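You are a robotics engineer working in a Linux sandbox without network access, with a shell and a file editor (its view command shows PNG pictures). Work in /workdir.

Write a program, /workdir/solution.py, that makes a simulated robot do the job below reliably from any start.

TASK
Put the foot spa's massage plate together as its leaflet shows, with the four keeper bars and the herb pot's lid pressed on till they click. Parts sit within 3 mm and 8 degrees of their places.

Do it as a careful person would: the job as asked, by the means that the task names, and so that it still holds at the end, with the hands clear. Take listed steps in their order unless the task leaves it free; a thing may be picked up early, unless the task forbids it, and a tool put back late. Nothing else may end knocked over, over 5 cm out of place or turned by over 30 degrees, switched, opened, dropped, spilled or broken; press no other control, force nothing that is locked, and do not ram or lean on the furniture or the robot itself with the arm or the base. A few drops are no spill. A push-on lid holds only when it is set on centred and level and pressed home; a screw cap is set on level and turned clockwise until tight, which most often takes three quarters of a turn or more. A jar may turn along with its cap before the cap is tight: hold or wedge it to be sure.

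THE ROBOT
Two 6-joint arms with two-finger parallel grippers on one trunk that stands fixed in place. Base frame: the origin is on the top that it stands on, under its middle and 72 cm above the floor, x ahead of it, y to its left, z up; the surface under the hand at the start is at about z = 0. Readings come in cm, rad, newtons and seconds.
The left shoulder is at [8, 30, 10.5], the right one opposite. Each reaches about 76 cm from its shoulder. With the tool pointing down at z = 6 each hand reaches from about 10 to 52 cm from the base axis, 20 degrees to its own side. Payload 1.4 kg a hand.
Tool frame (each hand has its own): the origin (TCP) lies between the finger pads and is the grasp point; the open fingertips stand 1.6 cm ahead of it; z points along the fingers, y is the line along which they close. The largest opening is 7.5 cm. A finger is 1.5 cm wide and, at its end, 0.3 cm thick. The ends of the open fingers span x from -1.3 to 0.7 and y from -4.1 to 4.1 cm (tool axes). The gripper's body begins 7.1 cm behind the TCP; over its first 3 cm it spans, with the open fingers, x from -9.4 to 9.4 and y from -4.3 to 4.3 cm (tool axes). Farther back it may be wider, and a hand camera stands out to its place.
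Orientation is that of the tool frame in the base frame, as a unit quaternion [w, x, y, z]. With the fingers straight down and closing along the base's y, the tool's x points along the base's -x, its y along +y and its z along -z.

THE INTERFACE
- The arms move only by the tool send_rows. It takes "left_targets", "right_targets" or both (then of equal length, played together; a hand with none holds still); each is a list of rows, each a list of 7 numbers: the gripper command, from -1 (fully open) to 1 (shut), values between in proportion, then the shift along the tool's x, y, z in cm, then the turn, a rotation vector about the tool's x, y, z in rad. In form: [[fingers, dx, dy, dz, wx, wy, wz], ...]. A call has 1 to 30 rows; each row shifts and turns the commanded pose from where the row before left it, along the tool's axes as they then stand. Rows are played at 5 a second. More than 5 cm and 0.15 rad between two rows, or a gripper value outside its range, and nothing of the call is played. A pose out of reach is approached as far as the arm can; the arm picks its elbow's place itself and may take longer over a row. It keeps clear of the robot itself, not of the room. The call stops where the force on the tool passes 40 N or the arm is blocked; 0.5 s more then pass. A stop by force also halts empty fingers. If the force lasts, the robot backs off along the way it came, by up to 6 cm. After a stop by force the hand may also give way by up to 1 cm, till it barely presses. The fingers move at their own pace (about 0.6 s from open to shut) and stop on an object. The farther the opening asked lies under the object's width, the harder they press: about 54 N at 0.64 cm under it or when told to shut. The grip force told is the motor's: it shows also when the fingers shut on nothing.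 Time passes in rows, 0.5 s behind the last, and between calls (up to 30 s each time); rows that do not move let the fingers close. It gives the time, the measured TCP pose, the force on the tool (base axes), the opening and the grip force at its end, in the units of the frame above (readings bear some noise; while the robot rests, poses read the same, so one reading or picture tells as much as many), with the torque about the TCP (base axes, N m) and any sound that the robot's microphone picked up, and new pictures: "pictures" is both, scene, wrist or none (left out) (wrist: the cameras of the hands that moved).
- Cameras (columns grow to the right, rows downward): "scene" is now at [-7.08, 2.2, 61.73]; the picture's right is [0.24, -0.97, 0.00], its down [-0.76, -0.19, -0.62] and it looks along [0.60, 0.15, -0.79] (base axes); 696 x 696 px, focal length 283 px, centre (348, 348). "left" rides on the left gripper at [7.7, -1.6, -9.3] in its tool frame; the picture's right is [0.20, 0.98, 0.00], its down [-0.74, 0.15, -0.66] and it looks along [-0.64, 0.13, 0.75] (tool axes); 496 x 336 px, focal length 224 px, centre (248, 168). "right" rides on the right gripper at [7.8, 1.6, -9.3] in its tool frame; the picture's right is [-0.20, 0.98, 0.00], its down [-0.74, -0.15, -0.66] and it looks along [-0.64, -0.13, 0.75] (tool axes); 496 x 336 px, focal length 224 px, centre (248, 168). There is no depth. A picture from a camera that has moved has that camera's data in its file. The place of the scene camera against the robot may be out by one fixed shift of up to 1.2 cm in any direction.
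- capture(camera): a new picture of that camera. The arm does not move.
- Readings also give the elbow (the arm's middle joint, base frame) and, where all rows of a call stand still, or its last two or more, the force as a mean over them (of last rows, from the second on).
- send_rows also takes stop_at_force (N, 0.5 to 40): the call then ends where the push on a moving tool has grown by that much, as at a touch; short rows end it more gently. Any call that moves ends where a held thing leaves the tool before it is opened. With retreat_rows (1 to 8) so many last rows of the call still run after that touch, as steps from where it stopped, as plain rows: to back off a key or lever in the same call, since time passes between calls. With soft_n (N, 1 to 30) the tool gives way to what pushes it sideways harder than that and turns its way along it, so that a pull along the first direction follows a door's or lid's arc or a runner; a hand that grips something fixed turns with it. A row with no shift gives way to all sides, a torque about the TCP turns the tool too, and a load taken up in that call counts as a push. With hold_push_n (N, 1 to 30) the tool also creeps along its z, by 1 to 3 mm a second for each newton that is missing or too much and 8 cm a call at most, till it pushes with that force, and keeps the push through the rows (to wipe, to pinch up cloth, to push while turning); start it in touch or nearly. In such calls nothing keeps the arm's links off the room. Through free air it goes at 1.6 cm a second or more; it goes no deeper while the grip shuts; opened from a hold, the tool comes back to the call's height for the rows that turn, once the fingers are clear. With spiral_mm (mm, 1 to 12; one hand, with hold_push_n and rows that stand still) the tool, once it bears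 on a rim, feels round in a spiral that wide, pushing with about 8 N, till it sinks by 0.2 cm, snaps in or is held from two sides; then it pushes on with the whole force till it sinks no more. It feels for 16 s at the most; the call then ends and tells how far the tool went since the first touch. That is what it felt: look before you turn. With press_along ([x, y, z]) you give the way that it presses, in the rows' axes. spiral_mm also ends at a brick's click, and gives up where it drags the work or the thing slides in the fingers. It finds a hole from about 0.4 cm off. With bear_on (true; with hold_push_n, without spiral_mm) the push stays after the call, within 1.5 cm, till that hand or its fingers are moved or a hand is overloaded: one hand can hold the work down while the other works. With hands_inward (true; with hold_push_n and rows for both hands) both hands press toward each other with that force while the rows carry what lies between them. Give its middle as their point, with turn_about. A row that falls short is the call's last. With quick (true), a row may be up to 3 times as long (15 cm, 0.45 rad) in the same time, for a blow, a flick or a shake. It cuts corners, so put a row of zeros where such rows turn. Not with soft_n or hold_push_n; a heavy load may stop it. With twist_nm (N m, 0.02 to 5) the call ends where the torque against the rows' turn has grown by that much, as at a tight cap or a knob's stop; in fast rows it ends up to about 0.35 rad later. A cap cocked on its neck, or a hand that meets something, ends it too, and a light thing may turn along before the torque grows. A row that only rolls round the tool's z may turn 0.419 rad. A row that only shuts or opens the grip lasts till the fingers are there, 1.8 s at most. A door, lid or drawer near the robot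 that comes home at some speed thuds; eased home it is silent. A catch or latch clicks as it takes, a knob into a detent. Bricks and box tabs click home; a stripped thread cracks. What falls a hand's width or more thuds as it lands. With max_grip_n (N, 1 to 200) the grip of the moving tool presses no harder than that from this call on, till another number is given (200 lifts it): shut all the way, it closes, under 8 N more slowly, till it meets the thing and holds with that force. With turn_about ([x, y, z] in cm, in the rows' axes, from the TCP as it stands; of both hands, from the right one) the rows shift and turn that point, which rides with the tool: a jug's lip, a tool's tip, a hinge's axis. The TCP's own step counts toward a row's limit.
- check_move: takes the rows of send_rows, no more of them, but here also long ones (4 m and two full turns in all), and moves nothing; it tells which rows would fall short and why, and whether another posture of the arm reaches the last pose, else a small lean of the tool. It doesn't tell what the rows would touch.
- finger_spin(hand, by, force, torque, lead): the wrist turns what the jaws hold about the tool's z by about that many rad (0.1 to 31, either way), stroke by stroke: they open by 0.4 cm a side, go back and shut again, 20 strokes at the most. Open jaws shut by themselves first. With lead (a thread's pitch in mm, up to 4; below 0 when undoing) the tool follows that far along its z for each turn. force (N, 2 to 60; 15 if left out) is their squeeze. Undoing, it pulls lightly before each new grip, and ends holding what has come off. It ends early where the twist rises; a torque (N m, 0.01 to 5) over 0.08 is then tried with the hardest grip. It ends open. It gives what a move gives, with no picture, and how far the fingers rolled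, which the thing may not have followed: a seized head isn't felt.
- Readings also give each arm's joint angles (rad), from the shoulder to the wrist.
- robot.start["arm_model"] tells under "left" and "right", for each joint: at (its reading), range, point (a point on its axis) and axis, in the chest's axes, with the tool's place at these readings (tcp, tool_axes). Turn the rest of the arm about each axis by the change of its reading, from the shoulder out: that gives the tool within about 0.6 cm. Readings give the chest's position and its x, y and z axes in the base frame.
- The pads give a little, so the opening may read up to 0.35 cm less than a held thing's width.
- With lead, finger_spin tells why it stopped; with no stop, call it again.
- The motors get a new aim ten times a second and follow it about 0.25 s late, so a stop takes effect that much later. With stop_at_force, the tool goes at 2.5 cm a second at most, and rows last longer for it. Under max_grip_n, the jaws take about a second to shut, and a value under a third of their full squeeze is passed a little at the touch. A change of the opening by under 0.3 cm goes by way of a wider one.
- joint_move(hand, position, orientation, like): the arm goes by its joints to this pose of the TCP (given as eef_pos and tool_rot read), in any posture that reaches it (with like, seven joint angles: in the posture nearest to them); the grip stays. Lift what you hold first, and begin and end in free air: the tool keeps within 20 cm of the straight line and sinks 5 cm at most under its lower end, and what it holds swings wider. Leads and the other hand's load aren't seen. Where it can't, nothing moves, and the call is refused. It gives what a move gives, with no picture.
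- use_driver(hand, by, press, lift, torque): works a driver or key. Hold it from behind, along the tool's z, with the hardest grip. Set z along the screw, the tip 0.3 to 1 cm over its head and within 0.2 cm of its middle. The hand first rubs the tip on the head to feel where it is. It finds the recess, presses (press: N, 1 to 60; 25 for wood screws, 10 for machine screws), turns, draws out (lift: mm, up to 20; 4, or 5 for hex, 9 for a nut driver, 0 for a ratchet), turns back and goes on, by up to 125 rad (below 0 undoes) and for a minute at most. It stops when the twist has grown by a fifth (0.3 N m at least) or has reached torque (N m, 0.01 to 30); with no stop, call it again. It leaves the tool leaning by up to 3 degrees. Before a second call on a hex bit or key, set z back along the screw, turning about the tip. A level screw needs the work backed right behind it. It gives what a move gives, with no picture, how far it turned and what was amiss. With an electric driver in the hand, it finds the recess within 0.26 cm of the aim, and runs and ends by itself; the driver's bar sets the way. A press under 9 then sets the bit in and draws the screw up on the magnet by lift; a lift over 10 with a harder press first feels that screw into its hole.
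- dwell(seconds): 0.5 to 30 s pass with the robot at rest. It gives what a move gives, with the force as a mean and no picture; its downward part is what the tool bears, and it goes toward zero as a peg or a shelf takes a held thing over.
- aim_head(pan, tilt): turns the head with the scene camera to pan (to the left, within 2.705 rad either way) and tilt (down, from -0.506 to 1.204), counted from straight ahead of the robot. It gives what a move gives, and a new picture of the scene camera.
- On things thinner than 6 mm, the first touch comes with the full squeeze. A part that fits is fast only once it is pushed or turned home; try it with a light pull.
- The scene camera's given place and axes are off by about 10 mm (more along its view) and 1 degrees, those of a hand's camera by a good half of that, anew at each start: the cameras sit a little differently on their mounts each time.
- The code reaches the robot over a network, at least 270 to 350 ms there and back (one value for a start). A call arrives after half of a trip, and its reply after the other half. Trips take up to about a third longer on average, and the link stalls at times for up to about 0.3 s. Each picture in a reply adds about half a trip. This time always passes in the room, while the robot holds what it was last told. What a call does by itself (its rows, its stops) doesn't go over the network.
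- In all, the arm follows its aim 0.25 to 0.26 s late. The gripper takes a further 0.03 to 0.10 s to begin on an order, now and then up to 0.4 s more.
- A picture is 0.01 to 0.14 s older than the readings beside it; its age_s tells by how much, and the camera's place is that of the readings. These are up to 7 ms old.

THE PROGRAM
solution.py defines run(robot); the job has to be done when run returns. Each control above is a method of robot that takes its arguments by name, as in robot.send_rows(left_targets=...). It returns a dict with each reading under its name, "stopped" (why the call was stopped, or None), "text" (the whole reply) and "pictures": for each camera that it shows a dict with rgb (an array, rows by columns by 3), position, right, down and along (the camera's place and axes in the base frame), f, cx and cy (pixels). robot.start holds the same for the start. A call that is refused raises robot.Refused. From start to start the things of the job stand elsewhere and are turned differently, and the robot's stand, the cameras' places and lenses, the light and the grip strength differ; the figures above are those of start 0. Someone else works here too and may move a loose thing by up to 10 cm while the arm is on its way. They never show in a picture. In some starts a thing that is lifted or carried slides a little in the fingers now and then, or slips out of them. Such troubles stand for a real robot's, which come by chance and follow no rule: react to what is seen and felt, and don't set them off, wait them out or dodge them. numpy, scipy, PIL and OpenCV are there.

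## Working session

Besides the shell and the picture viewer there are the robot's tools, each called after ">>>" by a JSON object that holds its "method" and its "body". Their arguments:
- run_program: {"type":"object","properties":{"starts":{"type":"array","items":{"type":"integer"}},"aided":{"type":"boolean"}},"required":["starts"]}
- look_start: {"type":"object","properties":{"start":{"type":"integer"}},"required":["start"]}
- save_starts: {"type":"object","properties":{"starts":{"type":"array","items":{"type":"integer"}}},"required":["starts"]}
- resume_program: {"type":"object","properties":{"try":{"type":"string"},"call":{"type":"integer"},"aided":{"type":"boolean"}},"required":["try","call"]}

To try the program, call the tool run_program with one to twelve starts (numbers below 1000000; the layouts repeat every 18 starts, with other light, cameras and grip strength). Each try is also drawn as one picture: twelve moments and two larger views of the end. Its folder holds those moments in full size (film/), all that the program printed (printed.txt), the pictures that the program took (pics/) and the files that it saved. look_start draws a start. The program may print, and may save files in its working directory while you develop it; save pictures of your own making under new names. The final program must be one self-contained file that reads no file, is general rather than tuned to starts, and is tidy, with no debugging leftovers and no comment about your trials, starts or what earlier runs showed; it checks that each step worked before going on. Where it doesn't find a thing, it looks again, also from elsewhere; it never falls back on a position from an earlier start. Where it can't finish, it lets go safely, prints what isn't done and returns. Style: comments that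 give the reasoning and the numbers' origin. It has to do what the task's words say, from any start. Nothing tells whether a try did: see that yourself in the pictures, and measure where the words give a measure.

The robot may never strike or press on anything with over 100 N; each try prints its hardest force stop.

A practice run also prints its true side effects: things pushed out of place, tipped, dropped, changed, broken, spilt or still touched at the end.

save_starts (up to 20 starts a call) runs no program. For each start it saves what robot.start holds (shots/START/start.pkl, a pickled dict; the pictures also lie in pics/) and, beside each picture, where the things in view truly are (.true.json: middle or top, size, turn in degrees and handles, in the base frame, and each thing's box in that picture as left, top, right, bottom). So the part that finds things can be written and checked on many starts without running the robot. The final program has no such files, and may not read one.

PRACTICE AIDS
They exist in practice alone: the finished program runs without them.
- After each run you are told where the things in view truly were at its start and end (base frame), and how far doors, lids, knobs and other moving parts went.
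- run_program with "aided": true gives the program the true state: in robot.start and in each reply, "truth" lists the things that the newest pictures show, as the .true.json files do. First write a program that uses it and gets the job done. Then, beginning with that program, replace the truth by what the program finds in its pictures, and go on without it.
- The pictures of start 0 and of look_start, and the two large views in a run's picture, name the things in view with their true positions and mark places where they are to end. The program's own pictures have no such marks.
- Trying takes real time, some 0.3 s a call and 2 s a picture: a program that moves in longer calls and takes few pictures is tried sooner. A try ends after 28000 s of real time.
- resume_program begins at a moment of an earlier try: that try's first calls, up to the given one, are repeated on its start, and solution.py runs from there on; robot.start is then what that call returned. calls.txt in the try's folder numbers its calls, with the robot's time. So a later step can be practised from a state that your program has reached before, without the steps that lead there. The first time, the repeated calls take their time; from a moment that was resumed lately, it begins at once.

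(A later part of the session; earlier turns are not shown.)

```bash
cd /workdir; cat src/f_room.py src/g_arm.py
```

```text
from e_body import *
# --------------------------------------------------------------------------------------
# Room: what the hand must keep clear of.  A block is (pose, (a, b, r, h)): an upright prism of
# half height h on a rectangle of half sides a and b that is rounded out by r.
# --------------------------------------------------------------------------------------

BOARD_X, BOARD_Y = (-23.8, 10.2), (-29, 29)       # the work board, in the plate's frame
CLUTTER = 7.5                                     # laundry of up to this height lies beside it


def box_block(xs, ys, zs):
    middle, half = np.mean([xs, ys, zs], axis=1), np.ptp([xs, ys, zs], axis=1) / 2
    return pose(middle), (half[0], half[1], 0, half[2])


def drum_block(middle, radius, top):
    return pose((*middle, top / 2)), (0, 0, radius, top / 2)


def moved(T, blocks):
    return [(T @ B, size) for B, size in blocks]


GROUND = [box_block((-99, 99), (-99, 99), (-9, -MAT)), box_block(BOARD_X, BOARD_Y, (-9, 0)),
          box_block((-8.5, 8.5), (-13, 13), (-9, SLAB))]
FIXTURES = (
    [box_block((-7.5, 7.5), (y - 0.5, y + 0.5), (0, WALL)) for y in WALLS]
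    + [drum_block((x, y), 0.25, PEG) for x in PEGS for y in WALLS]
    + [drum_block(RING, 2.3, 1.18), drum_block(POST, 0.6, 1.67)]
    + [box_block((-7.3, 7.3), (y - 0.3, y + 0.3), (0, 1.9)) for y in (-25.95, -19.05, 19.05, 25.95)]
    # The leaflet stands 1.5 cm behind the board and leans back by 20 degrees.
    + moved(pose((11.7, 0, -MAT), rot(EY * 20 * DEG)), [box_block((0, 9), (-21, 21), (0, 30))]))
LAUNDRY = [box_block((-26, 30), (30 * k, 70 * k), (-MAT, CLUTTER - MAT)) for k in (-1, 1)]
# The camera's column and the arms' feet, in the base frame.
ROBOT = ([drum_block((0, 0), 6, 3), drum_block((0, 0), 4.5, 60)]
         + [b for y in (-30, 30) for b in (drum_block((6, y), 5.5, 13), box_block((2, 10), (y - 10, y + 10), (0, 0.5)))])


def clearance(poses, balls, blocks):
    """For each pose, how near balls (x, y, z, radius) that ride with it come to the blocks."""
    points = (balls[:, :3] @ poses[:, :3, :3].transpose(0, 2, 1) + poses[:, None, :3, 3]).astype(np.float32)
    low, high = points.min(axis=(0, 1)) - 3, points.max(axis=(0, 1)) + 3
    least = np.full(len(poses), 3.0)     # beyond 3 cm, all is equally clear
    for T, (a, b, r, h) in blocks:
        extent = np.abs(T[:3, :3]) @ [a + r, b + r, h]
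        if (T[:3, 3] + extent > low).all() and (T[:3, 3] - extent < high).all():
            x, y, z = np.moveaxis(np.abs((points - np.float32(T[:3, 3])) @ np.float32(T[:3, :3])), -1, 0)
            least = np.minimum(least, (beyond(beyond(x - a, y - b) - r, z - h) - balls[:, 3]).min(axis=1))
    return least


def beyond(u, v):
    """The signed distance from the quadrant u < 0, v < 0."""
    return np.hypot(np.maximum(u, 0), np.maximum(v, 0)) + np.minimum(np.maximum(u, v), 0)


def hand_balls(opening):
    """The hand as balls; those far from the fingertips are larger, as their places are less sure."""
    balls = []
    for z in (1.64, 1.2, 0.7, 0.2, -0.4, -1.1, -2, -3, -4, -5, -6):
        flare = np.interp(-z, (-1.64, -0.24, 3.6, 6), (-0.64, -1.93, -5.4, -8))
        thick = np.interp(-z, (-1.64, 1.1, 4.8), (0.32, 0.8, 2.4))
        for t, side in itertools.product(np.linspace(0, 1, 4), (-1, 1)):
            y = opening / 2 + thick * (1 - 0.4 * t)
            balls.append((0.55 + t * (flare - 0.55), side * y, z, 0.06 * (1.64 - z)))
        balls += [(x, side * opening / 2, z, 0) for x in (0.55, flare) for side in (-1, 1) if z > 1]
    balls += [(x, y, z, 1.7) for x in (-8, -4.3, -0.5) for y in (-3.5, 0, 3.5) for z in (-7.2, -10, -13)]
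    balls += [(7.8, y, -10.2, 2.5) for y in (-1.6, 1.6)] + [(4, 0, -11, 2.3), (-4.4, 0, -17, 5)]
    return np.array(balls)


# --------------------------------------------------------------------------------------
# The kinds of part, the ways to grip them, and the leaflet's steps.
# --------------------------------------------------------------------------------------


class Kind:
    """A kind of part.

    size: its block.  width: what the fingers read on it.  entry: how far above its seat it can
    first meet the plate.  spins: the turns that leave it the same.  grips: tool poses in its frame.
    """

    def __init__(self, name, shape, size, width, entry, spins, grips, rest=np.eye(3), clicks=False):
        self.name, self.shape, self.size, self.width, self.entry = name, shape, size, width, entry
        self.spins, self.grips, self.rest, self.clicks = np.array(spins), np.array(grips), rest, clicks
        a, b, r, h = size
        self.round = r > 0
        rim = ([(r * np.cos(t), r * np.sin(t)) for t in np.arange(16) * np.pi / 8] if self.round
               else [(x, y) for x in np.linspace(-a, a, 31) for y in (-b, b)])
        self.balls = np.array([(x, y, z, 0) for x, y in rim for z in (-h, h)])

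    def like(self, T, other):
        """The pose T, turned within the kind's symmetry to lie nearest to the other pose."""
        if not self.round:
            return max(T @ self.spins, key=lambda S: S[:3, 0] @ other[:3, 0])
        axis = T[:3, 2] * (np.sign(T[:3, 2] @ other[:3, 2]) if self.rest[2, 2] < 0.5 else 1)
        return pose(T[:3, 3], turn_between(other[:3, 2], axis) @ other[:3, :3])


def grips_at(points, pinch, R=DOWN):
    """Tool poses that put its point `pinch` on each point, pitched about the closing line."""
    return [pose(p, R @ rot(EY * pitch * DEG)) @ pose(-np.array(pinch))
            for p in points for pitch in np.arange(-42, 43, 7)]


def spins_about_z(count):
    return list(turns(2, np.arange(count) * 2 * np.pi / count))


def roller(colour, *outline):
    spins = [flip @ spin for flip in turns(0, np.array([0, np.pi])) for spin in spins_about_z(60)]
    return Kind(colour + " roller", roller_shape(*outline), (0, 0, 1.5, 2.85), 2.95, 2.2, spins,
                grips_at([(0, 0, 0)], (-0.4, 0, 0.65), rot(EY * np.pi / 2)), rot(EX * np.pi / 2))


BROWN = roller("brown", 1.44, 1.5, 1.5, 0.04, (-1.4, 0, 2.5))
ORANGE = roller("orange", 1.42, 1.19, 1.2, 0.1, (-1.1, 0, 2.5))
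TEAL = roller("teal", 1.48, 1.31, 1.33, 0.12, (2.5, -1.4, 0))
BAR = Kind("keeper bar", bar_shape(), (7.5, 0.6, 0, 0.55), 1.13, 0.8, spins_about_z(2),
           grips_at([(x, 0, z) for x in (-5, -2.5, 0, 2.5, 5) for z in (-0.3, -0.1, 0.1)], (0, 0, 1.64)), clicks=True)
POT = Kind("herb pot", pot_shape(), (0, 0, 1.9, 1.4), 3.7, 0.7, spins_about_z(24),
           grips_at([(0, 0, z) for z in (-0.3, 0)], (0, 0, 1.64)))
PUMICE = Kind("pumice disc", pumice_shape(), (0, 0, 2.1, 1.7), 4.0, 1.2, spins_about_z(24),
              grips_at([(0, 0, z) for z in (-1.2, -0.9)], (0, 0, 1.64)))
LID = Kind("herb pot lid", lid_shape(), (0, 0, 2.0, 0.8), 3.86, 0.55, spins_about_z(24),
           grips_at([(0, 0, z) for z in (-0.5, -0.25)], (0, 0, 1.64)), clicks=True)

# The leaflet's steps 2 to 7: each is a list of (kind, where its middle goes in the plate's frame).
STEPS = [[(kind, (x, y, SLOT + 0.3)) for y in LANES] for kind, x in zip((BROWN, ORANGE, TEAL), SLOTS)] + [
    [(BAR, (0, y, WALL + 0.55)) for y in WALLS],
    [(POT, (*RING, SLAB + 1.4)), (PUMICE, (*POST, SLAB + 1.7))],
    [(LID, (*RING, SLAB + 2.8 + 0.3))]]
from f_room import *
# --------------------------------------------------------------------------------------
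# An arm's moves.  "Aims" are commanded poses; all other poses are true ones.
# --------------------------------------------------------------------------------------

OPEN = 7.5


class Trouble(Exception):
    """A step did not work out; the caller may try again."""


def way_out(T):
    """The most upward direction along which the fingers slide past what lies between them."""
    y = T[..., :3, 1]
    return unit(EZ - y[..., 2:] * y)


class Arm:
    def __init__(self, robot, side):
        self.robot, self.side = robot, side
        self.body = Body(robot.start, side)
        self.read(robot.start)
        self.aim, self.opening = self.reading, OPEN
        self.trail = np.zeros(6)         # by how much the aim leads the reading in a slow descent
        self.residual = np.zeros(6)      # by how much the last sighting corrects the body model here
        self.load, self.hold = None, None    # the part in the fingers, and its pose in the tool's frame
        self.clicks = 0
        self.mount = self.find_mount(robot.start["pictures"][side])
        self.park = self.leaning((16, 54 * np.sign(self.body.base[1, 3]), 14), 5 * DEG, 0)

    def read(self, reply):
        w, x, y, z = reply[self.side + "_tool_rot"]
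        self.reading = pose(reply[self.side + "_eef_pos"], Rotation.from_quat([x, y, z, w]).as_matrix())
        self.q = self.body.inverse(self.reading)
        self.width = reply[self.side + "_gripper_width"]
        self.force = np.array(reply.get(self.side + "_mean force", reply[self.side + "_force"]))

    def find_mount(self, picture):
        """The camera's true pose on the hand, from where it sees the open fingers."""
        view = View(picture)
        view.T = inv(self.reading) @ view.told
        guesses = [pose(view.T[:3, 2] * depth) for depth in np.arange(-1.6, 1.7, 0.4)]
        fit = locate(view, hand_shape(OPEN), np.eye(4), spread(0.9, 0.6), guesses, 50, 9)
        self.mount_share = fit.share
        return inv(fit.T) @ view.T

    @property
    def tool(self):
        return nudged(self.body.true_pose(self.q), self.residual)

    def leaning(self, place, pitch, roll):
        """The tool pointing down, pitched outward from the arm's foot and rolled about its axis."""
        x, y = np.array(place[:2]) - self.body.base[:2, 3]
        return pose(place, rot(EZ * np.arctan2(y, x)) @ rot(-EY * pitch) @ rot(EZ * roll) @ DOWN)

    def rows(self, aims):
        steps = inv([self.aim] + aims[:-1]) @ aims
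        fingers = np.full(len(steps), 1 - 2 * self.opening / OPEN)
        return np.c_[fingers, steps[:, :3, 3], rotvec(steps[:, :3, :3])].tolist()

    def play(self, aims, **options):
        """Sends the aims; gives the last reply, or None if the arm was stopped or fell short."""
        for first in range(0, len(aims), 30):
            some = aims[first:first + 30]
            reply = self.robot.send_rows(**{self.side + "_targets": self.rows(some)}, **options)
            self.read(reply)
            self.aim = some[-1]
            self.clicks += "click" in reply["text"]
            if reply["stopped"] or "out of reach" in reply["text"]:
                self.aim, self.trail = self.reading, np.zeros(6)     # the robot does the same
                return None
        return reply

    def look(self):
        """A picture from the hand at rest."""
        reply = self.robot.send_rows(**{self.side + "_targets": self.rows([self.aim])}, pictures="wrist")
        self.read(reply)
        screens = [(hand_shape(round(self.width, 1)), inv(self.mount), 0.15)]
        return View(reply["pictures"][self.side], self.tool @ self.mount, screens)

    def set_fingers(self, opening, force=30):
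        self.opening = opening
        self.play([self.aim] * 4, max_grip_n=force)

    def aim_for(self, T):
        return nudged(self.body.forward(self.body.angles_for(nudged(T, -self.residual))), self.trail)

    def line(self, T, pace):
        """Aims along a straight line to T, `pace` cm apart."""
        twist = twist_between(self.aim, self.aim_for(T))
        count = int(max(norm(twist[:3]) / pace, norm(twist[3:]) / (0.1 * min(pace, 1)))) + 1
        return [nudged(self.aim, twist * (k + 1) / count) for k in range(count)]

    def glide(self, T, pace=0.8, **options):
        aims = self.line(T, pace)
        return self.play(aims + aims[-1:], **options) is not None

    def settle(self, T, within=0.05):
        """Brings the tool to T despite the joints' friction.

        The arm trails its aim by the same amount whenever it has come slowly straight down.  So
        the aim is moved by the miss, and a small hop restores that state.
        """
        for _ in range(4):
            self.trail = twist_between(self.reading, self.aim)
            miss = twist_between(self.tool, T)
            if norm(miss[:3] * [1, 1, 0.4]) < within and norm(miss[3:]) < 15 * DEG * within:
                break
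            top = self.line(shifted(T, 0.6 * EZ), 0.6)
            if not self.play(top + [shifted(top[-1], -down * EZ) for down in (0, 0.2, 0.4, 0.6, 0.6, 0.6)]):
                raise Trouble("the arm was stopped while it lined up")

    def balls(self):
        balls = hand_balls(max(self.width, self.opening))
        if self.load:
            own = self.load.kind.balls
            balls = np.vstack([balls, np.c_[apply(self.hold, own[:, :3]), own[:, 3]]])
        return balls

    def sweep(self, stops):
        """Joint angles along straight lines in joint space, in steps that one row may take."""
        path = [stops[0]]
        for a, b in zip(stops, stops[1:]):
            poses = self.body.forward(np.linspace(a, b, 9))
            steps = twist_between(poses[:-1], poses[1:])
            count = int(8 * max(norm(steps[:, :3], axis=1).max() / 3, norm(steps[:, 3:], axis=1).max() / 0.135)) + 1
            path += list(np.linspace(a, b, count + 1)[1:])
            if norm(b - a) > 0.02:
                path.append(b)           # the arm follows late, and would cut the corner

    def route(self, T, blocks, laundry):
        """Joint angles to T: up, across and down, as low as keeps 1.5 cm from everything."""
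        body, balls = self.body, self.balls()
        ends = np.array([body.true_pose(body.inverse(self.aim)), T])
        wanted = min(1.5, clearance(ends, balls, blocks).min() - 0.1)
        routes = []
        for height in (0, 8, 10, 12, 14, 17):
            raised = shifted(ends, np.outer(np.maximum(height - ends[:, 2, 3], 0), EZ))
            high = np.clip(body.angles_for(raised), body.limits[:, 0] + 0.03, body.limits[:, 1] - 0.03)
            path = self.sweep([body.inverse(self.aim), *high, body.angles_for(T)])
            gap = min(clearance(body.true_pose(path), balls, blocks).min() - wanted,
                      clearance(body.true_pose(self.sweep(high)), balls, laundry).min())
            routes.append((gap, path[1:]))
            if gap >= 0:
                break
        return max(routes, key=lambda route: route[0])[1]

    def travel(self, T, blocks, laundry):
        aims = list(self.body.forward(self.route(T, blocks, laundry)))
        self.trail, self.residual = np.zeros(6), np.zeros(6)
        if not self.play(aims):
            raise Trouble("the arm was stopped on its way")
```

```bash
cd /workdir; cat src/h_plan.py src/j_job.py; cat x1.py dev.py tr.py solution.py
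```

```text
from g_arm import *
# --------------------------------------------------------------------------------------
# Choosing grips.
# --------------------------------------------------------------------------------------

STANDOFF = 4.5                       # the hand looks from this far before it reaches for a part


def awkwardness(arm, poses, opening, ground, blocks):
    """A cost for coming down to each tool pose with the fingers so far open; inf if it can't be done."""
    body, flat = arm.body, poses.reshape(-1, 4, 4)
    out = way_out(flat)
    slack = np.minimum(*(body.slack(body.angles_for(shifted(flat, out * d))) for d in (0, STANDOFF)))
    tilt = np.arccos(np.clip(-flat[:, 2, 2], -1, 1))
    cost = np.full(len(flat), np.inf)
    can = np.flatnonzero((slack > 0.06) & (tilt < 50 * DEG))
    balls = hand_balls(opening)
    if len(can):
        can = can[clearance(flat[can], balls, ground) > 0.08]
    if len(can):
        gap = np.min([clearance(shifted(flat[can], out[can] * d), balls, blocks) for d in (0, 1.5)], axis=0)
        # The camera judges places best when it looks down steeply.
        slant = np.arccos(unit(flat[can, :3, :3] @ arm.mount[:3, 3])[:, 2])
        cost[can] = np.where(gap > 0.03, (tilt[can] / (25 * DEG)) ** 2 + 0.3 / (np.abs(gap) + 0.05) + 0.08 / slack[can]
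                             + (np.maximum(slant - 42 * DEG, 0) / (12 * DEG)) ** 2, np.inf)
    return cost.reshape(poses.shape[:-2])


def best_grips(arm, kind, T, opening, ground, blocks, grips=None):
    """For each grip on a part at T: the least cost over the part's spins, and that tool pose."""
    poses = T @ kind.spins @ (kind.grips if grips is None else grips)[:, None]
    cost = awkwardness(arm, poses, opening, ground, blocks)
    each = np.arange(len(cost))
    return cost.min(axis=1), poses[each, cost.argmin(axis=1)]
from h_plan import *
# --------------------------------------------------------------------------------------
# The job.
# --------------------------------------------------------------------------------------


class Part:
    def __init__(self, kind, T):
        self.kind, self.T, self.seated = kind, T, False


class Job:
    def __init__(self, robot):
        self.robot = robot
        self.arms = [Arm(robot, side) for side in ("left", "right")]
        self.plate = None                # the plate's pose, which all sightings are referred to
        self.parts = []
        self.busy = None                 # the arm that is over the table

    # ---- The room as it is known.

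    def ground(self):
        return moved(self.plate, GROUND)

    def blocks(self, but=None):
        held = [arm.load for arm in self.arms]
        return (moved(self.plate, FIXTURES) + ROBOT
                + [(part.T, part.kind.size) for part in self.parts if part is not but and part not in held])

    def go(self, arm, T):
        """Takes one hand to T; the other one leaves the table first."""
        if self.busy not in (None, arm):
            self.park(self.busy)
        self.busy = arm
        arm.travel(T, self.ground() + self.blocks(), moved(self.plate, LAUNDRY))

    def park(self, arm):
        self.go(arm, arm.park)
        self.busy = None

    def rested(self, kind, T):
        """T raised or lowered till the part just touches the board or the table."""
        x, y, z = apply(inv(self.plate) @ T, kind.balls[:, :3]).T
        on_board = (BOARD_X[0] < x) & (x < BOARD_X[1]) & (np.abs(y) < BOARD_Y[1])
        return shifted(T, EZ * (np.where(on_board, 0, -MAT) - z).max())

    # ---- Seeing with a hand's camera.

    def look(self, arm):
        """A picture whose camera pose is corrected by the plate, where enough of that shows."""
        view = arm.look()
        screens = list(view.screens)
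        to_camera = inv(view.T)
        for part in self.parts:
            T = arm.tool @ arm.hold if part is arm.load else part.T
            if part is arm.load or part.seated:
                view.screens.append((part.kind.shape, to_camera @ T, 0.25))
        view.fixed = self.fix(arm, view)
        view.screens = screens
        return view

    def fix(self, arm, view):
        tool, doubt = arm.tool, arm.body.doubt(arm.q)
        lever = np.eye(6)                # from a twist of the plate to the same twist at the tool
        lever[:3, 3:] = np.cross(np.eye(3), self.plate[:3, 3] - tool[:3, 3])
        prior = lever.T @ inv(9 * doubt) @ lever
        unsure = np.sqrt(np.trace(doubt[3:, 3:])) > 1.5 * DEG
        fit = refine(view, PLATE, self.plate, self.plate, prior, (8, 5, 3, 2, 2))
        if unsure or fit.share < 0.7 and fit.count > 100:
            guesses = [view.T @ pose(EZ * depth, rot(EZ * roll * DEG)) @ inv(view.T) @ self.plate
                       for depth in (-1.5, 0, 1.5) for roll in ((-6, -3, 0, 3, 6) if unsure else (0,))]
            fit = max(fit, locate(view, PLATE, self.plate, prior, guesses, 45 if unsure else 20, 6),
                      key=lambda fit: fit.share)
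        self.note("fix", arm, view, PLATE, fit, self.plate)
        if fit.share < 0.65 or fit.count < (200 if unsure else 80):
            return False
        true = self.plate @ inv(fit.T) @ tool
        arm.residual = arm.body.learn(arm.q, true, lever @ inv(fit.information) @ lever.T)
        view.T = arm.tool @ arm.mount
        return True

    def note(self, *things):
        pass

    def viewpoint(self, arm, target, roll, distance=10):
        """A pose in which the hand points at the target, rolled by about that much."""
        poses = np.array([arm.leaning(target, pitch * DEG, (roll + more) * DEG) @ pose(-EZ * distance)
                          for pitch in range(-20, 50, 8) for more in (0, -20, 20)])
        cost = awkwardness(arm, poses, OPEN, self.ground(), self.blocks())
        return poses[cost.argmin()] if np.isfinite(cost.min()) else None

    def calibrate(self, arm):
        """Looks at the plate with the wrist in different postures, which shows the joints' errors."""
        for roll, y in ((0, 0), (65, 5), (-65, -5), (30, -3), (-30, 3), (0, 0)):
            if len(arm.body.sightings) < 3:
                T = self.viewpoint(arm, apply(self.plate, (0, y, WALL)), roll)
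                if T is not None:
                    self.go(arm, T)
                    self.look(arm)
        if len(arm.body.sightings) < 2:
            raise Trouble("the " + arm.side + " camera does not find the plate")

    def sight(self, arm, part, view):
        """Fits a loose part near where it is expected; tells whether it is there."""
        kind, T = part.kind, part.T
        x, y, _ = apply(inv(self.plate), T[:3, 3])
        view.screens.append((CRADLES, inv(view.T) @ self.plate, 0.05))
        rim = apply(inv(self.plate) @ T, kind.balls[:, :3])
        outside = beyond(np.abs(rim[:, 0] - np.mean(BOARD_X)) - np.ptp(BOARD_X) / 2, np.abs(rim[:, 1]) - BOARD_Y[1])
        astride = outside.min() < 0.7 and outside.max() > -0.7
        lying = kind.rest[2, 2] < 0.5
        along = T[:3, 2 if lying else 0]
        level = yawed(T[:3, 3], np.arctan2(along[1], along[0]) + lying * np.pi / 2) @ pose(R=kind.rest)
        yaws = range(0, 60, 10) if kind is LID else (0,) if kind.round and not lying else (-4, 0, 4)
        leans = [np.zeros(3)]
        if astride:                      # a part across the board's edge may lean
            down = unit((self.plate[:3, :3] @ (rim[outside.argmax()] - rim[outside.argmin()])) * [1, 1, 0])
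            edges = self.plate[:3, :3] @ np.array([EX, -EX, EY, -EY]).T
            down = edges[:, np.argmax([x - BOARD_X[1], BOARD_X[0] - x, y - BOARD_Y[1], BOARD_Y[0] - y])]
            if kind is BAR:
                ways = [np.sign(level[:3, k] @ down) * np.cross(EZ, level[:3, k]) * DEG for k in (0, 1)]
                leans += [ways[0] * pitch + ways[1] * roll for pitch, roll in ((4, 0), (7, 0), (4, 12), (3, 24))]
            else:
                leans += [np.cross(EZ, down) * tilt * DEG for tilt in (15, 24, 33)]
        fits = []
        for lean in leans:
            guesses = [nudged(nudged(level, np.r_[0, 0, 0, EZ * yaw * DEG]), np.r_[0, 0, 0, lean]) for yaw in yaws]
            expected = self.rested(kind, guesses[len(guesses) // 2])
            guesses = [shifted(G, expected[:3, 3] - G[:3, 3]) for G in guesses]
            tilt = 8 if lean.any() else 1
            prior = spread([1.5, 1.5, 0.5 if astride else 0.25], [tilt, tilt, 40])
            fits.append(locate(view, kind.shape, expected, prior, guesses, 25, 3))
        fit = max(fits, key=lambda fit: fit.share * fit.count ** 0.25)
        self.note("sight", arm, view, kind.shape, fit, T)
        if fit.share < 0.55 or fit.count < 30:
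            return False
        # The part rests on the ground, so what it seems to lack or exceed is the arm's error.
        drop = self.rested(kind, fit.T)[2, 3] - fit.T[2, 3]
        drop *= abs(drop) < 0.5 and not lying and not view.fixed
        part.T = shifted(fit.T, EZ * drop)
        arm.residual[2] += drop
        return True

    def find_in_hand(self, arm, view):
        """Updates the held part's pose in the hand, where it may have slid or swung."""
        kind, tool = arm.load.kind, arm.tool
        expected = tool @ arm.hold
        fit = locate(view, kind.shape, expected, spread([0.2, 0.06, 0.15], [2, 3, 2], tool[:3, :3]), [expected], 6, 2)
        if fit.share < 0.7:
            guesses = [tool @ pose(EZ * depth, rot(EY * pitch * DEG)) @ arm.hold
                       for depth in (-0.5, 0, 0.5, 1) for pitch in range(-24, 25, 8)]
            wide = locate(view, kind.shape, expected, spread([1, 0.06, 0.6], [3, 20, 3], tool[:3, :3]), guesses, 30, 6)
            if wide.share > fit.share + 0.08:
                fit = wide
        self.note("hand", arm, view, kind.shape, fit, expected)
        arm.hold = inv(tool) @ fit.T
        return fit.share > 0.45

    # ---- Handling.

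    def plan(self, part, seat, arms):
        """The best (cost, arm, grip, tool pose at the part) for taking it to the seat in one go."""
        kind, ground, blocks = part.kind, self.ground(), self.blocks(part)
        plans = []
        for arm in arms:
            taking, poses = best_grips(arm, kind, part.T, kind.width + 1.2, ground, blocks)
            cost = taking + best_grips(arm, kind, seat, kind.width + 0.6, ground, blocks)[0] + 0.3 * (arm is not self.busy)
            plans.append((cost.min(), arm, kind.grips[cost.argmin()], poses[cost.argmin()]))
        return min(plans, key=lambda plan: plan[0])

    def pick(self, part, seat):
        kind = part.kind
        cost, arm, grip, T = self.plan(part, seat, self.arms)
        if not np.isfinite(cost):
            raise Trouble("no grip")
        if len(arm.body.sightings) < 2:
            self.calibrate(arm)
        arm.opening = OPEN
        for _ in range(3):
            standoff = shifted(T, way_out(T) * STANDOFF)
            self.go(arm, standoff)
            if not self.sight(arm, part, self.look(arm)):
                raise Trouble("the " + kind.name + " is not where it was seen")
            before = T
            cost, _, grip, T = self.plan(part, seat, [arm])
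            if not np.isfinite(cost):
                raise Trouble("no grip")
            if norm(twist_between(before, T) / np.repeat([3.5, 0.6], 3)) < 1:
                break
        out = way_out(T)
        above = shifted(T, out * (2 * kind.size[3] if kind.rest[2, 2] > 0.5 else 3))
        arm.opening = kind.width + 1.2
        arm.glide(shifted(above, out * 0.6))
        arm.glide(above, 0.3)
        arm.settle(above, 0.1)
        if not arm.glide(T, 0.3):
            raise Trouble("the fingers met something")
        self.note("at grip", arm, T)
        arm.set_fingers(0)
        if abs(arm.width - kind.width) > 0.4:
            raise Trouble("the fingers missed the " + kind.name)
        arm.load, arm.hold = part, inv(arm.tool) @ part.T
        arm.hold[1, 3] = 0
        self.find_in_hand(arm, self.look(arm))
        arm.glide(shifted(T, EZ * 2), 0.5)
        arm.glide(shifted(T, EZ * STANDOFF), 1.2)
        return arm

    def present(self, arm, seat):
        """Brings the held part to just above its seat; gives the tool's pose for the seat."""
        kind = arm.load.kind
        cost, (T,) = best_grips(arm, kind, seat, kind.width + 0.6, self.ground(), self.blocks(), inv(arm.hold)[None])
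        if not np.isfinite(cost[0]):
            T = best_grips(arm, kind, seat, kind.width + 0.6, self.ground(), [], inv(arm.hold)[None])[1][0]
        self.go(arm, shifted(T, EZ * (kind.entry + 2.2)))
        hover = EZ * (kind.entry + 0.35)
        for attempt in range(4):
            view = self.look(arm)
            if arm.width < kind.width - 0.5 or not self.find_in_hand(arm, view):
                raise Trouble("the " + kind.name + " is lost")
            T = kind.like(seat, arm.tool @ arm.hold) @ inv(arm.hold)
            miss = twist_between(arm.tool, shifted(T, hover))
            self.note("miss", arm, miss)
            if attempt == 0:
                arm.glide(shifted(T, hover + 0.6 * EZ), 0.5)
                arm.glide(shifted(T, hover), 0.2)
            arm.settle(shifted(T, hover))
            if attempt and norm(miss[:2]) < 0.15:
                break
        return T
from dev import *
def run(robot):
    robot=Spy(robot);J=Job(robot);say('mounts',[a.mount_share for a in J.arms])
    for a in J.arms: a.play(list(a.body.forward(a.sweep([a.q,a.body.inverse(a.park)])))[1:])
    r=robot.aim_head(pan=0.0,tilt=1.0)
    J.plate,th=tr.things(r['truth']);J.parts=[Part(k,shifted(T,[.2,-.2,0])) for k,T in th]
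    a=J.arms[0];say(robot.check_move(left_targets=[[-1,0,0,-3,0,0,0],[-1,0,0,40,0,0,0]]))
    for step in STEPS:
      for k in dict.fromkeys(k for k,_ in step):
        seats=[p for kk,p in step if kk is k];parts=sorted([x for x in J.parts if x.kind is k],key=lambda x:x.T[1,3]);pairs=list(zip(seats,parts))
        if J.busy is J.arms[0]: pairs=pairs[::-1]
        for p,part in pairs:
            seat=J.plate@pose(p,k.rest);say(f'== {k.name} {p} from {part.T[:3,3].round(1)} t={robot.t} cpu={time.process_time():.0f}')
            try:
                arm=J.pick(part,seat);say('  width',arm.width);T=J.present(arm,seat);h=lambda:(arm.tool@arm.hold)[2,3]-seat[2,3]
                f0=arm.force.copy();s='  down: '
                arm.glide(shifted(T,EZ*.5),.2)
                for z in (.3,.1,-.1,-.3)+((-.6,-.9,-1.2,-1.6,-2,-2.5) if k.clicks else ()):
                    c=arm.clicks;ok=arm.glide(shifted(T,EZ*z),.2);s+=f'{z}:{h():.2f}/{arm.force[2]-f0[2]:.0f}N '
                    if arm.clicks>c or not ok: s+='CLICK' if ok else 'STOP';break
                say(s,tw(twist_between(T,arm.tool)))
                if k.clicks: arm.glide(shifted(T,EZ*max(h(),0)),.3)
                arm.set_fingers(k.width+.7);arm.load=None;part.T=k.like(seat,arm.tool@arm.hold);part.seated=True
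                arm.glide(shifted(T,way_out(T)*2.5),.6);arm.opening=OPEN;arm.glide(shifted(T,way_out(T)*STANDOFF),1)
                v=J.look(arm);v.screens.append((PLATE,inv(v.T)@J.plate,0));f=locate(v,k.shape,part.T,spread(.4,5),[part.T],8,2);J.note('check',arm,v,k.shape,f,part.T)
                t=min([t for t in robot.truth if tr.KINDS.get(t['name']) is k],key=lambda t:norm(t['centre']-seat[:3,3]),default=None)
                if t: say('  TRUTH',(t['centre']-seat[:3,3]).round(2),t['yaw'],t['tilt'])
            except Trouble as e:
                say('  TROUBLE',e);arm=J.busy
                if arm:
                    if arm.load: arm.load=None
                    arm.set_fingers(min(OPEN,arm.width+1.5));arm.glide(shifted(arm.tool,EZ*4))
            except Exception: say(traceback.format_exc());return
    J.park(J.busy);say('end',robot.t,time.process_time())
import os; os.environ["OMP_NUM_THREADS"]="1"; os.environ["OPENBLAS_NUM_THREADS"]="1"
import sys,pickle,time,traceback; sys.path.insert(0,'/workdir/src'); sys.path.insert(0,'/workdir')
from j_job import *
import tr
cv2.setNumThreads(1)
class Spy:
    def __init__(s,robot): s.r=robot;s.start=robot.start;s.Refused=robot.Refused;s.f=open('log.pk','wb');s.n=0;s.last=robot.start;s.dump(('start',robot.start));s.truth=robot.start.get('truth');s.t=0
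    def dump(s,x): pickle.dump(x,s.f);s.f.flush()
    def __getattr__(s,name):
        def call(**kw):
            r=getattr(s.r,name)(**kw);s.n+=1;s.dump(('call',s.n,name,kw,r));s.last=r;s.t=r.get('t',s.t)
            if r.get('truth'): s.truth=r['truth']
            extra=[f'{k}: {v}' for k,v in r.items() if 'reach' in k or 'sound' in k or 'heard' in k or k=='stopped' and v]
            if extra or 'click' in r['text'] or 'thud' in r['text']: say(f'  [{s.n} t{s.t}]',*extra,*[l for l in r['text'].split('\n') if ('click' in l or 'thud' in l) and not extra])
            return r
        return call
F=[None]
def say(*a):
    if F[0] is None: F[0]=open('notes.txt','w')
    print(*a,file=F[0],flush=True)
def tw(e): return '('+' '.join(f'{x:.1f}' for x in e[:3]*10)+' | '+' '.join(f'{x:.1f}' for x in e[3:]/DEG)+')'
def note(self,what,arm,*a):
    s=self.robot
    if what in('fix','sight','hand','check'):
        view,shape,fit,exp=a;name='plate' if shape is PLATE else [k.name for k in tr.KINDS.values() if k.shape is shape][0]
        s.dump(('fit',s.n,what,arm.side,name,view.T,fit.T,exp,arm.mount,arm.width,fit.share))
        say(f'  {s.n} {what} {arm.side[0]} {fit.share:.2f}/{fit.count}',tw(twist_between(exp,fit.T)) if what!='hand' else tw(twist_between(inv(arm.tool)@exp,inv(arm.tool)@fit.T)))
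    elif what=='at grip': say('  at grip',tw(twist_between(a[0],arm.tool)),arm.force)
    elif what=='miss': say('  miss',tw(a[0]))
    else: say(' ',what,*a)
Job.note=note
_settle=Arm.settle
def settle(self,T,*a,**k):
    n=self.robot.n;_settle(self,T,*a,**k);say(f'  settled in {self.robot.n-n}',tw(twist_between(T,self.tool)))
Arm.settle=settle
from dv import *; from h_plan import *
import json
KINDS={'ribbed brown roller':BROWN,'knobbed orange roller':ORANGE,'fluted teal roller':TEAL,'keeper bar':BAR,'herb pot':POT,'pumice disc':PUMICE,'herb pot lid':LID}
def things(truth):
    """true poses (tilt direction guessed from the board's edge)"""
    rl=np.array([t['centre'] for t in truth if 'roller' in t['name']]);P=pose((rl[:,0].mean()-.1,rl[:,1].mean(),.9));out=[]
    for t in truth:
        if t['name'] not in KINDS: continue
        k=KINDS[t['name']];c=np.array(t['centre'],float)
        if 'roller' in k.name: out.append((k,yawed(c,(t['yaw']+90)*DEG)@pose(R=k.rest)));continue
        T=yawed(c,(t['yaw']+90)*DEG);l=c-P[:3,3];d=[l[0]-10.2,-23.8-l[0],l[1]-29,-29-l[1]];n=[EX,-EX,EY,-EY][int(np.argmax(d))]
        if k is BAR and t['tilt']==90: T=T@pose(R=rot(EX*np.pi/2))
        elif t['tilt']:
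            if k is BAR and t['tilt']<9: n=T[:3,0]*np.sign(T[:3,0]@n)
            T=nudged(T,np.r_[0,0,0,np.cross(EZ,n)*t['tilt']*DEG])
        out.append((k,T))
    return P,out
def shot(s):
    seen={}
    for c in ['scene','left','right']:
        for t in json.load(open(f'/workdir/shots/{s}/pics/000_{c}.true.json'))['things']: seen[(t['name'],tuple(t['centre']))]=t
    return pickle.load(open(f'/workdir/shots/{s}/start.pkl','rb')),list(seen.values())
import sys; sys.path.insert(0,'/workdir')
from x1 import run
```

```bash
cd /workdir; ls runs; ls runs/010_start1 | head; cat vw.py dv.py dd.py t3.py t6.py
```

```text
002_start1
003_start0
004_start0
005_start3
006_start3
007_start12
007_start3
007_start7
008_start111
008_start129
008_start147
008_start165
008_start21
008_start3
008_start39
008_start57
008_start75
008_start93
009_start12
009_start21
009_start3
009_start39
010_start1
010_start12
010_start5
010_start9
calls.txt
film
film.png
log.pk
notes.txt
pics
printed.txt
solution.py
import pickle,sys,numpy as np,cv2
def load(run): return pickle.load(open(f'/workdir/runs/{run}/log.pkl','rb'))
def pic(r):
    ps=r['pictures']; return ps[r['hand']] if r.get('hand') in ps else list(ps.values())[0]
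def mont(ims,cols,name,labels=None):
    h=max(i.shape[0] for i in ims);w=max(i.shape[1] for i in ims)
    rows=(len(ims)+cols-1)//cols;M=np.zeros((rows*h,cols*w,3),np.uint8)
    for k,i in enumerate(ims):
        i=np.ascontiguousarray(i).copy()
        if labels: cv2.putText(i,str(labels[k]),(4,16),0,0.55,(255,255,0),2)
        M[k//cols*h:k//cols*h+i.shape[0],k%cols*w:k%cols*w+i.shape[1]]=i
    cv2.imwrite('/workdir/v/'+name+'.png',M[:,:,::-1])
def up(i,s): return cv2.resize(i,None,fx=s,fy=s,interpolation=cv2.INTER_CUBIC)
if __name__=='__main__':
    log=load(sys.argv[1]);s=float(sys.argv[2]);cols=int(sys.argv[3]);idx=[int(a) for a in sys.argv[5:]]
    mont([up(pic(log[i])['rgb'][::-1,::-1],s) for i in idx],cols,sys.argv[4],idx)
import os; os.environ["OMP_NUM_THREADS"]="1"; os.environ["OPENBLAS_NUM_THREADS"]="1"
import sys; sys.path.insert(0,'/workdir/src'); sys.path.insert(0,'/workdir')
from b_fit import *
from vw import *
np.set_printoptions(suppress=True,linewidth=200,precision=3)
def overlay(view,items,s=2,flip=True,gamma=1.0,base=None):
    im=up((255*(view.rgb.clip(0,255)/255)**gamma).astype(np.uint8),s) if base is None else base
    for shape,T in items:
        M=inv(view.T)@T
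        pts,found,n,w=matches(view,shape,M,2+(2 if shape.rough else 0))
        if not len(pts): continue
        e,_=misfit(view,M,pts,found,n)
        for p,ee,ww in zip(view.pixels(apply(M,pts)),e,w):
            col=(0,255,0) if abs(ee)<0.5 and ww>0.3 else (0,120,255) if abs(ee)<1 and ww>0.3 else (255,0,0)
            cv2.circle(im,tuple((((p+.5)*s-.5)*16).astype(int)),int(12*max(1,s/3)),col,-1,cv2.LINE_AA,4)
    return im[::-1,::-1] if flip else im
from dv import *; from c_shapes import *
VV=pickle.load(open('views.pkl','rb'));logs={r:load(r if r!='5' else '005_start3') for r in VV}
def getview(r,i):
    T,X,tool,P=VV[r][i];rr=logs[r][i];v=View(pic(rr),T,[(hand_shape(round(rr[rr['hand']+'_gripper_width'],1)),inv(X),.15)]);v.tool=tool;v.X=X;v.P=P;v.r=rr;return v
def crop(v,items,s=3,h=230,c=None,gamma=.7):
    im=overlay(v,items,s,flip=False,gamma=gamma);u,w=(v.pixels(apply(inv(v.T),items[0][1][:3,3] if c is None else c))*s).astype(int);im=np.pad(im,((2*h,2*h),(2*h,2*h),(0,0)));u=int(np.clip(u,0,v.rgb.shape[1]*s));w=int(np.clip(w,0,v.rgb.shape[0]*s));return im[w+h:w+3*h,u+h:u+3*h][::-1,::-1]
from cal_parts import *
import copy,time
PALETTE = {  # log(r/g), log(b/g), log brightness; spreads
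 'white':((0,0,-.1),(.04,.04,.45)),'mat':((-.19,.01,-.6),(.04,.04,.35)),'wood':((.17,-.26,-.5),(.06,.11,.4)),'black':((0,.08,-1.8),(.08,.08,.5)),
 'brown':((.37,-.31,-1.5),(.08,.12,.6)),'orange':((.54,-.68,-1.0),(.08,.2,.55)),'teal':((-.65,.05,-1.2),(.16,.06,.6)),'green':((-.28,-.62,-1.1),(.06,.1,.5)),'stone':((-.02,.06,-.35),(.04,.04,.3)),'bar':((.09,0,-1.05),(.04,.04,.35))}
def tints(v,W):
    c=np.log(v.smooth/W+.03);f=np.stack([c[...,0]-c[...,1],c[...,2]-c[...,1],c.mean(2)],-1).astype(np.float32)
    L={k:((1+(((f-np.float32(m))/np.float32(s))**2).sum(-1)/6)**-4.5/np.prod(s)) for k,(m,s) in PALETTE.items()};tot=sum(L.values())
    return {k:L[k]/tot for k in L}
def white(v):
    p=np.c_[np.random.uniform(-7,7,300),np.random.uniform(-11,11,300),np.ones(300)*.5];p=p[v.shows(PLATE,inv(v.T)@v.P,p)]
    return np.median(sample(v.smooth,v.pixels(apply(inv(v.T)@v.P,p)))[:,0],axis=0)
if __name__=='__main__':
  ims=[]
  for r,idx in (('009_start21',(33,37,41,51,59,69,73,77)),('009_start12',(33,41,59,77))):
    W=white(getview(r,[i for i in VV[r] if logs[r][i]['tag']=='plate'][0]));print(W)
    for i in idx:
        v=getview(r,i);t=tints(v,W)
        ims.append((255*np.clip(np.stack([t['orange']+.6*t['brown'],t['teal']+.5*t['orange']+t['green'],t['teal']+.6*t['brown']],-1),0,1)).astype(np.uint8)[::-1,::-1])
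  mont(ims,4,'a')
from tr import *;import time
from types import SimpleNamespace as NS
for s in range(18):
    st,tr=shot(s);arms=[Arm(NS(start=st),h) for h in('left','right')];P,th=things(tr);t0=time.time();placed=[];line=f'{s} '+' '.join(f'{a.mount_share:.2f}' for a in arms)+': '
    for step in STEPS:
        for k in dict.fromkeys(k for k,_ in step):
            seats=[p for kk,p in step if kk is k];parts=sorted([x for x in th if x[0] is k],key=lambda x:x[1][1,3])
            for p,part in zip(seats,parts):
                th=[x for x in th if x is not part];seat=P@pose(p,k.rest);G=moved(P,GROUND);B=moved(P,FIXTURES)+ROBOT+[(T,kk.size) for kk,T in th+placed];res=[]
                for a in arms:
                    c1,T1=best_grips(a,k,part[1],k.width+1.2,G,B);c2,T2=best_grips(a,k,seat,k.width+.6,G,B);g=(c1+c2).argmin();res.append((c1[g]+c2[g],a.side[0],g,c1.min(),c2.min(),T1[g],T2[g]))
                r=min(res,key=lambda r:r[0]);placed.append((k,seat));tl=lambda T:np.arccos(-T[2,2])/DEG
                line+=f'{k.name[:2] if k is not LID else "lid"}{r[1].upper()}{r[0]:.1f}({tl(r[5]):.0f},{tl(r[6]):.0f}) ' if r[0]<99 else f'[{k.name} NONE {[(round(x[3],1),round(x[4],1)) for x in res]}] '.replace('np.float64','')
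    print(line,f'{time.time()-t0:.0f}s')
```

View /workdir/runs/010_start1/film.png

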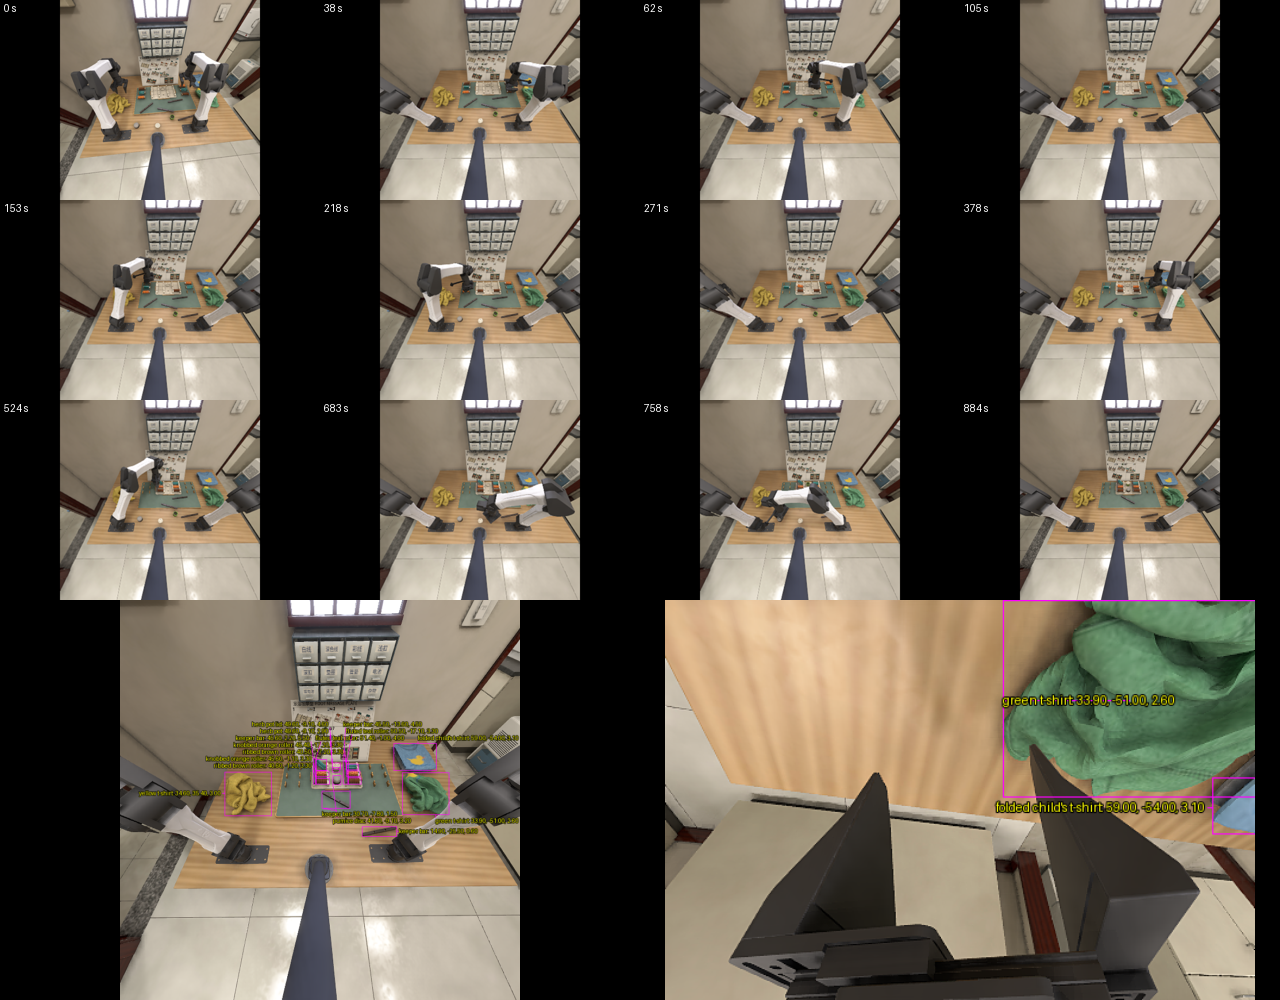

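```bash
cd /workdir; for r in runs/010_* runs/009_* runs/008_start3 runs/008_start165; do echo $r; stat -c '%w | %y %n' $r/solution.py $r/log.p* $r/film.png $r/notes.txt 2>/dev/null; ls $r/pics | wc -l; tail -1 $r/calls.txt | cut -c1-150; done; head -30 runs/010_start1/calls.txt | cut -c1-200
```

```text
runs/010_start1
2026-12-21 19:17:20.018775076 +0000 | 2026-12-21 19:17:20.022031798 +0000 runs/010_start1/solution.py
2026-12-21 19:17:23.294775189 +0000 | 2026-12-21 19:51:51.426846466 +0000 runs/010_start1/log.pk
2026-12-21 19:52:43.026848245 +0000 | 1970-01-01 00:00:00.000000000 +0000 runs/010_start1/film.png
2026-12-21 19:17:24.370775226 +0000 | 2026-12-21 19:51:51.426846466 +0000 runs/010_start1/notes.txt
136
393 883.8 s send_rows
runs/010_start12
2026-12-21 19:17:20.390775089 +0000 | 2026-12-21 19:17:20.393906766 +0000 runs/010_start12/solution.py
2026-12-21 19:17:23.130775184 +0000 | 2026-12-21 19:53:30.190849870 +0000 runs/010_start12/log.pk
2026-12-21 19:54:23.010851690 +0000 | 1970-01-01 00:00:00.000000000 +0000 runs/010_start12/film.png
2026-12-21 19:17:24.402775228 +0000 | 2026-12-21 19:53:30.190849870 +0000 runs/010_start12/notes.txt
154
425 954.7 s send_rows
runs/010_start5
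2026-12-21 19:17:20.393906766 +0000 | 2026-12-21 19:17:20.394638501 +0000 runs/010_start5/solution.py
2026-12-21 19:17:23.094775182 +0000 | 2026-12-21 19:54:55.654852815 +0000 runs/010_start5/log.pk
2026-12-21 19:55:58.302854975 +0000 | 1970-01-01 00:00:00.000000000 +0000 runs/010_start5/film.png
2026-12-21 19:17:24.226775221 +0000 | 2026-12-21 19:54:55.654852815 +0000 runs/010_start5/notes.txt
158
455 1027.3 s send_rows
runs/010_start9
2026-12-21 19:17:19.934775074 +0000 | 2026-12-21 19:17:19.940515959 +0000 runs/010_start9/solution.py
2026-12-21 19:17:23.498775196 +0000 | 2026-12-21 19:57:00.930857133 +0000 runs/010_start9/log.pk
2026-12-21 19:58:05.098859345 +0000 | 1970-01-01 00:00:00.000000000 +0000 runs/010_start9/film.png
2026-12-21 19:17:24.538775232 +0000 | 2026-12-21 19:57:00.930857133 +0000 runs/010_start9/notes.txt
150
423 1002.7 s send_rows
runs/009_start12
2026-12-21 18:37:36.538692931 +0000 | 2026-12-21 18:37:36.543624163 +0000 runs/009_start12/solution.py
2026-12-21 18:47:25.314713223 +0000 | 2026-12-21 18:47:25.566713232 +0000 runs/009_start12/log.pkl
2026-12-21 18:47:53.246714186 +0000 | 1970-01-01 00:00:00.000000000 +0000 runs/009_start12/film.png
196
171 384.8 s send_rows
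runs/009_start21
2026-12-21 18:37:34.754692870 +0000 | 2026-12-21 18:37:34.757165158 +0000 runs/009_start21/solution.py
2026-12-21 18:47:32.955067172 +0000 | 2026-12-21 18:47:33.042713489 +0000 runs/009_start21/log.pkl
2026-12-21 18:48:02.146714493 +0000 | 1970-01-01 00:00:00.000000000 +0000 runs/009_start21/film.png
196
171 385.5 s send_rows
runs/009_start3
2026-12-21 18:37:34.746692870 +0000 | 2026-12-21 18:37:34.751784369 +0000 runs/009_start3/solution.py
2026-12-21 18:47:32.442713469 +0000 | 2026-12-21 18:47:32.522713472 +0000 runs/009_start3/log.pkl
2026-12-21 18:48:00.074714421 +0000 | 1970-01-01 00:00:00.000000000 +0000 runs/009_start3/film.png
194
170 394.0 s send_rows
runs/009_start39
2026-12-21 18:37:34.014692844 +0000 | 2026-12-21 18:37:34.018931445 +0000 runs/009_start39/solution.py
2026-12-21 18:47:28.914713347 +0000 | 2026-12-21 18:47:29.010713350 +0000 runs/009_start39/log.pkl
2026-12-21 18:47:56.578714301 +0000 | 1970-01-01 00:00:00.000000000 +0000 runs/009_start39/film.png
196
171 377.0 s send_rows
runs/008_start3
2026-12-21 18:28:43.278674553 +0000 | 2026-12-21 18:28:43.281471006 +0000 runs/008_start3/solution.py
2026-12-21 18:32:00.042681334 +0000 | 1970-01-01 00:00:00.000000000 +0000 runs/008_start3/film.png
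6
86 148.7 s send_rows
runs/008_start165
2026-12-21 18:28:44.146674583 +0000 | 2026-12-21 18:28:44.152486559 +0000 runs/008_start165/solution.py
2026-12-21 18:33:53.242685236 +0000 | 1970-01-01 00:00:00.000000000 +0000 runs/008_start165/film.png
6
86 239.9 s send_rows
1 4.3 s send_rows
2 8.2 s send_rows
3 9.7 s aim_head
4 10.2 s check_move
5 16.4 s send_rows
6 17.5 s send_rows
7 23.7 s send_rows
8 24.8 s send_rows
9 31.4 s send_rows
10 32.5 s send_rows
11 38.3 s send_rows
12 39.4 s send_rows
13 41.5 s send_rows
14 43.1 s send_rows
15 45.5 s send_rows
16 48.0 s send_rows
17 51.0 s send_rows
18 53.1 s send_rows
19 54.2 s send_rows
20 56.7 s send_rows
21 58.3 s send_rows
22 61.0 s send_rows
23 62.1 s send_rows
24 64.2 s send_rows
25 66.1 s send_rows
26 68.5 s send_rows
27 71.0 s send_rows
28 73.5 s send_rows
29 75.9 s send_rows
30 77.0 s send_rows
```

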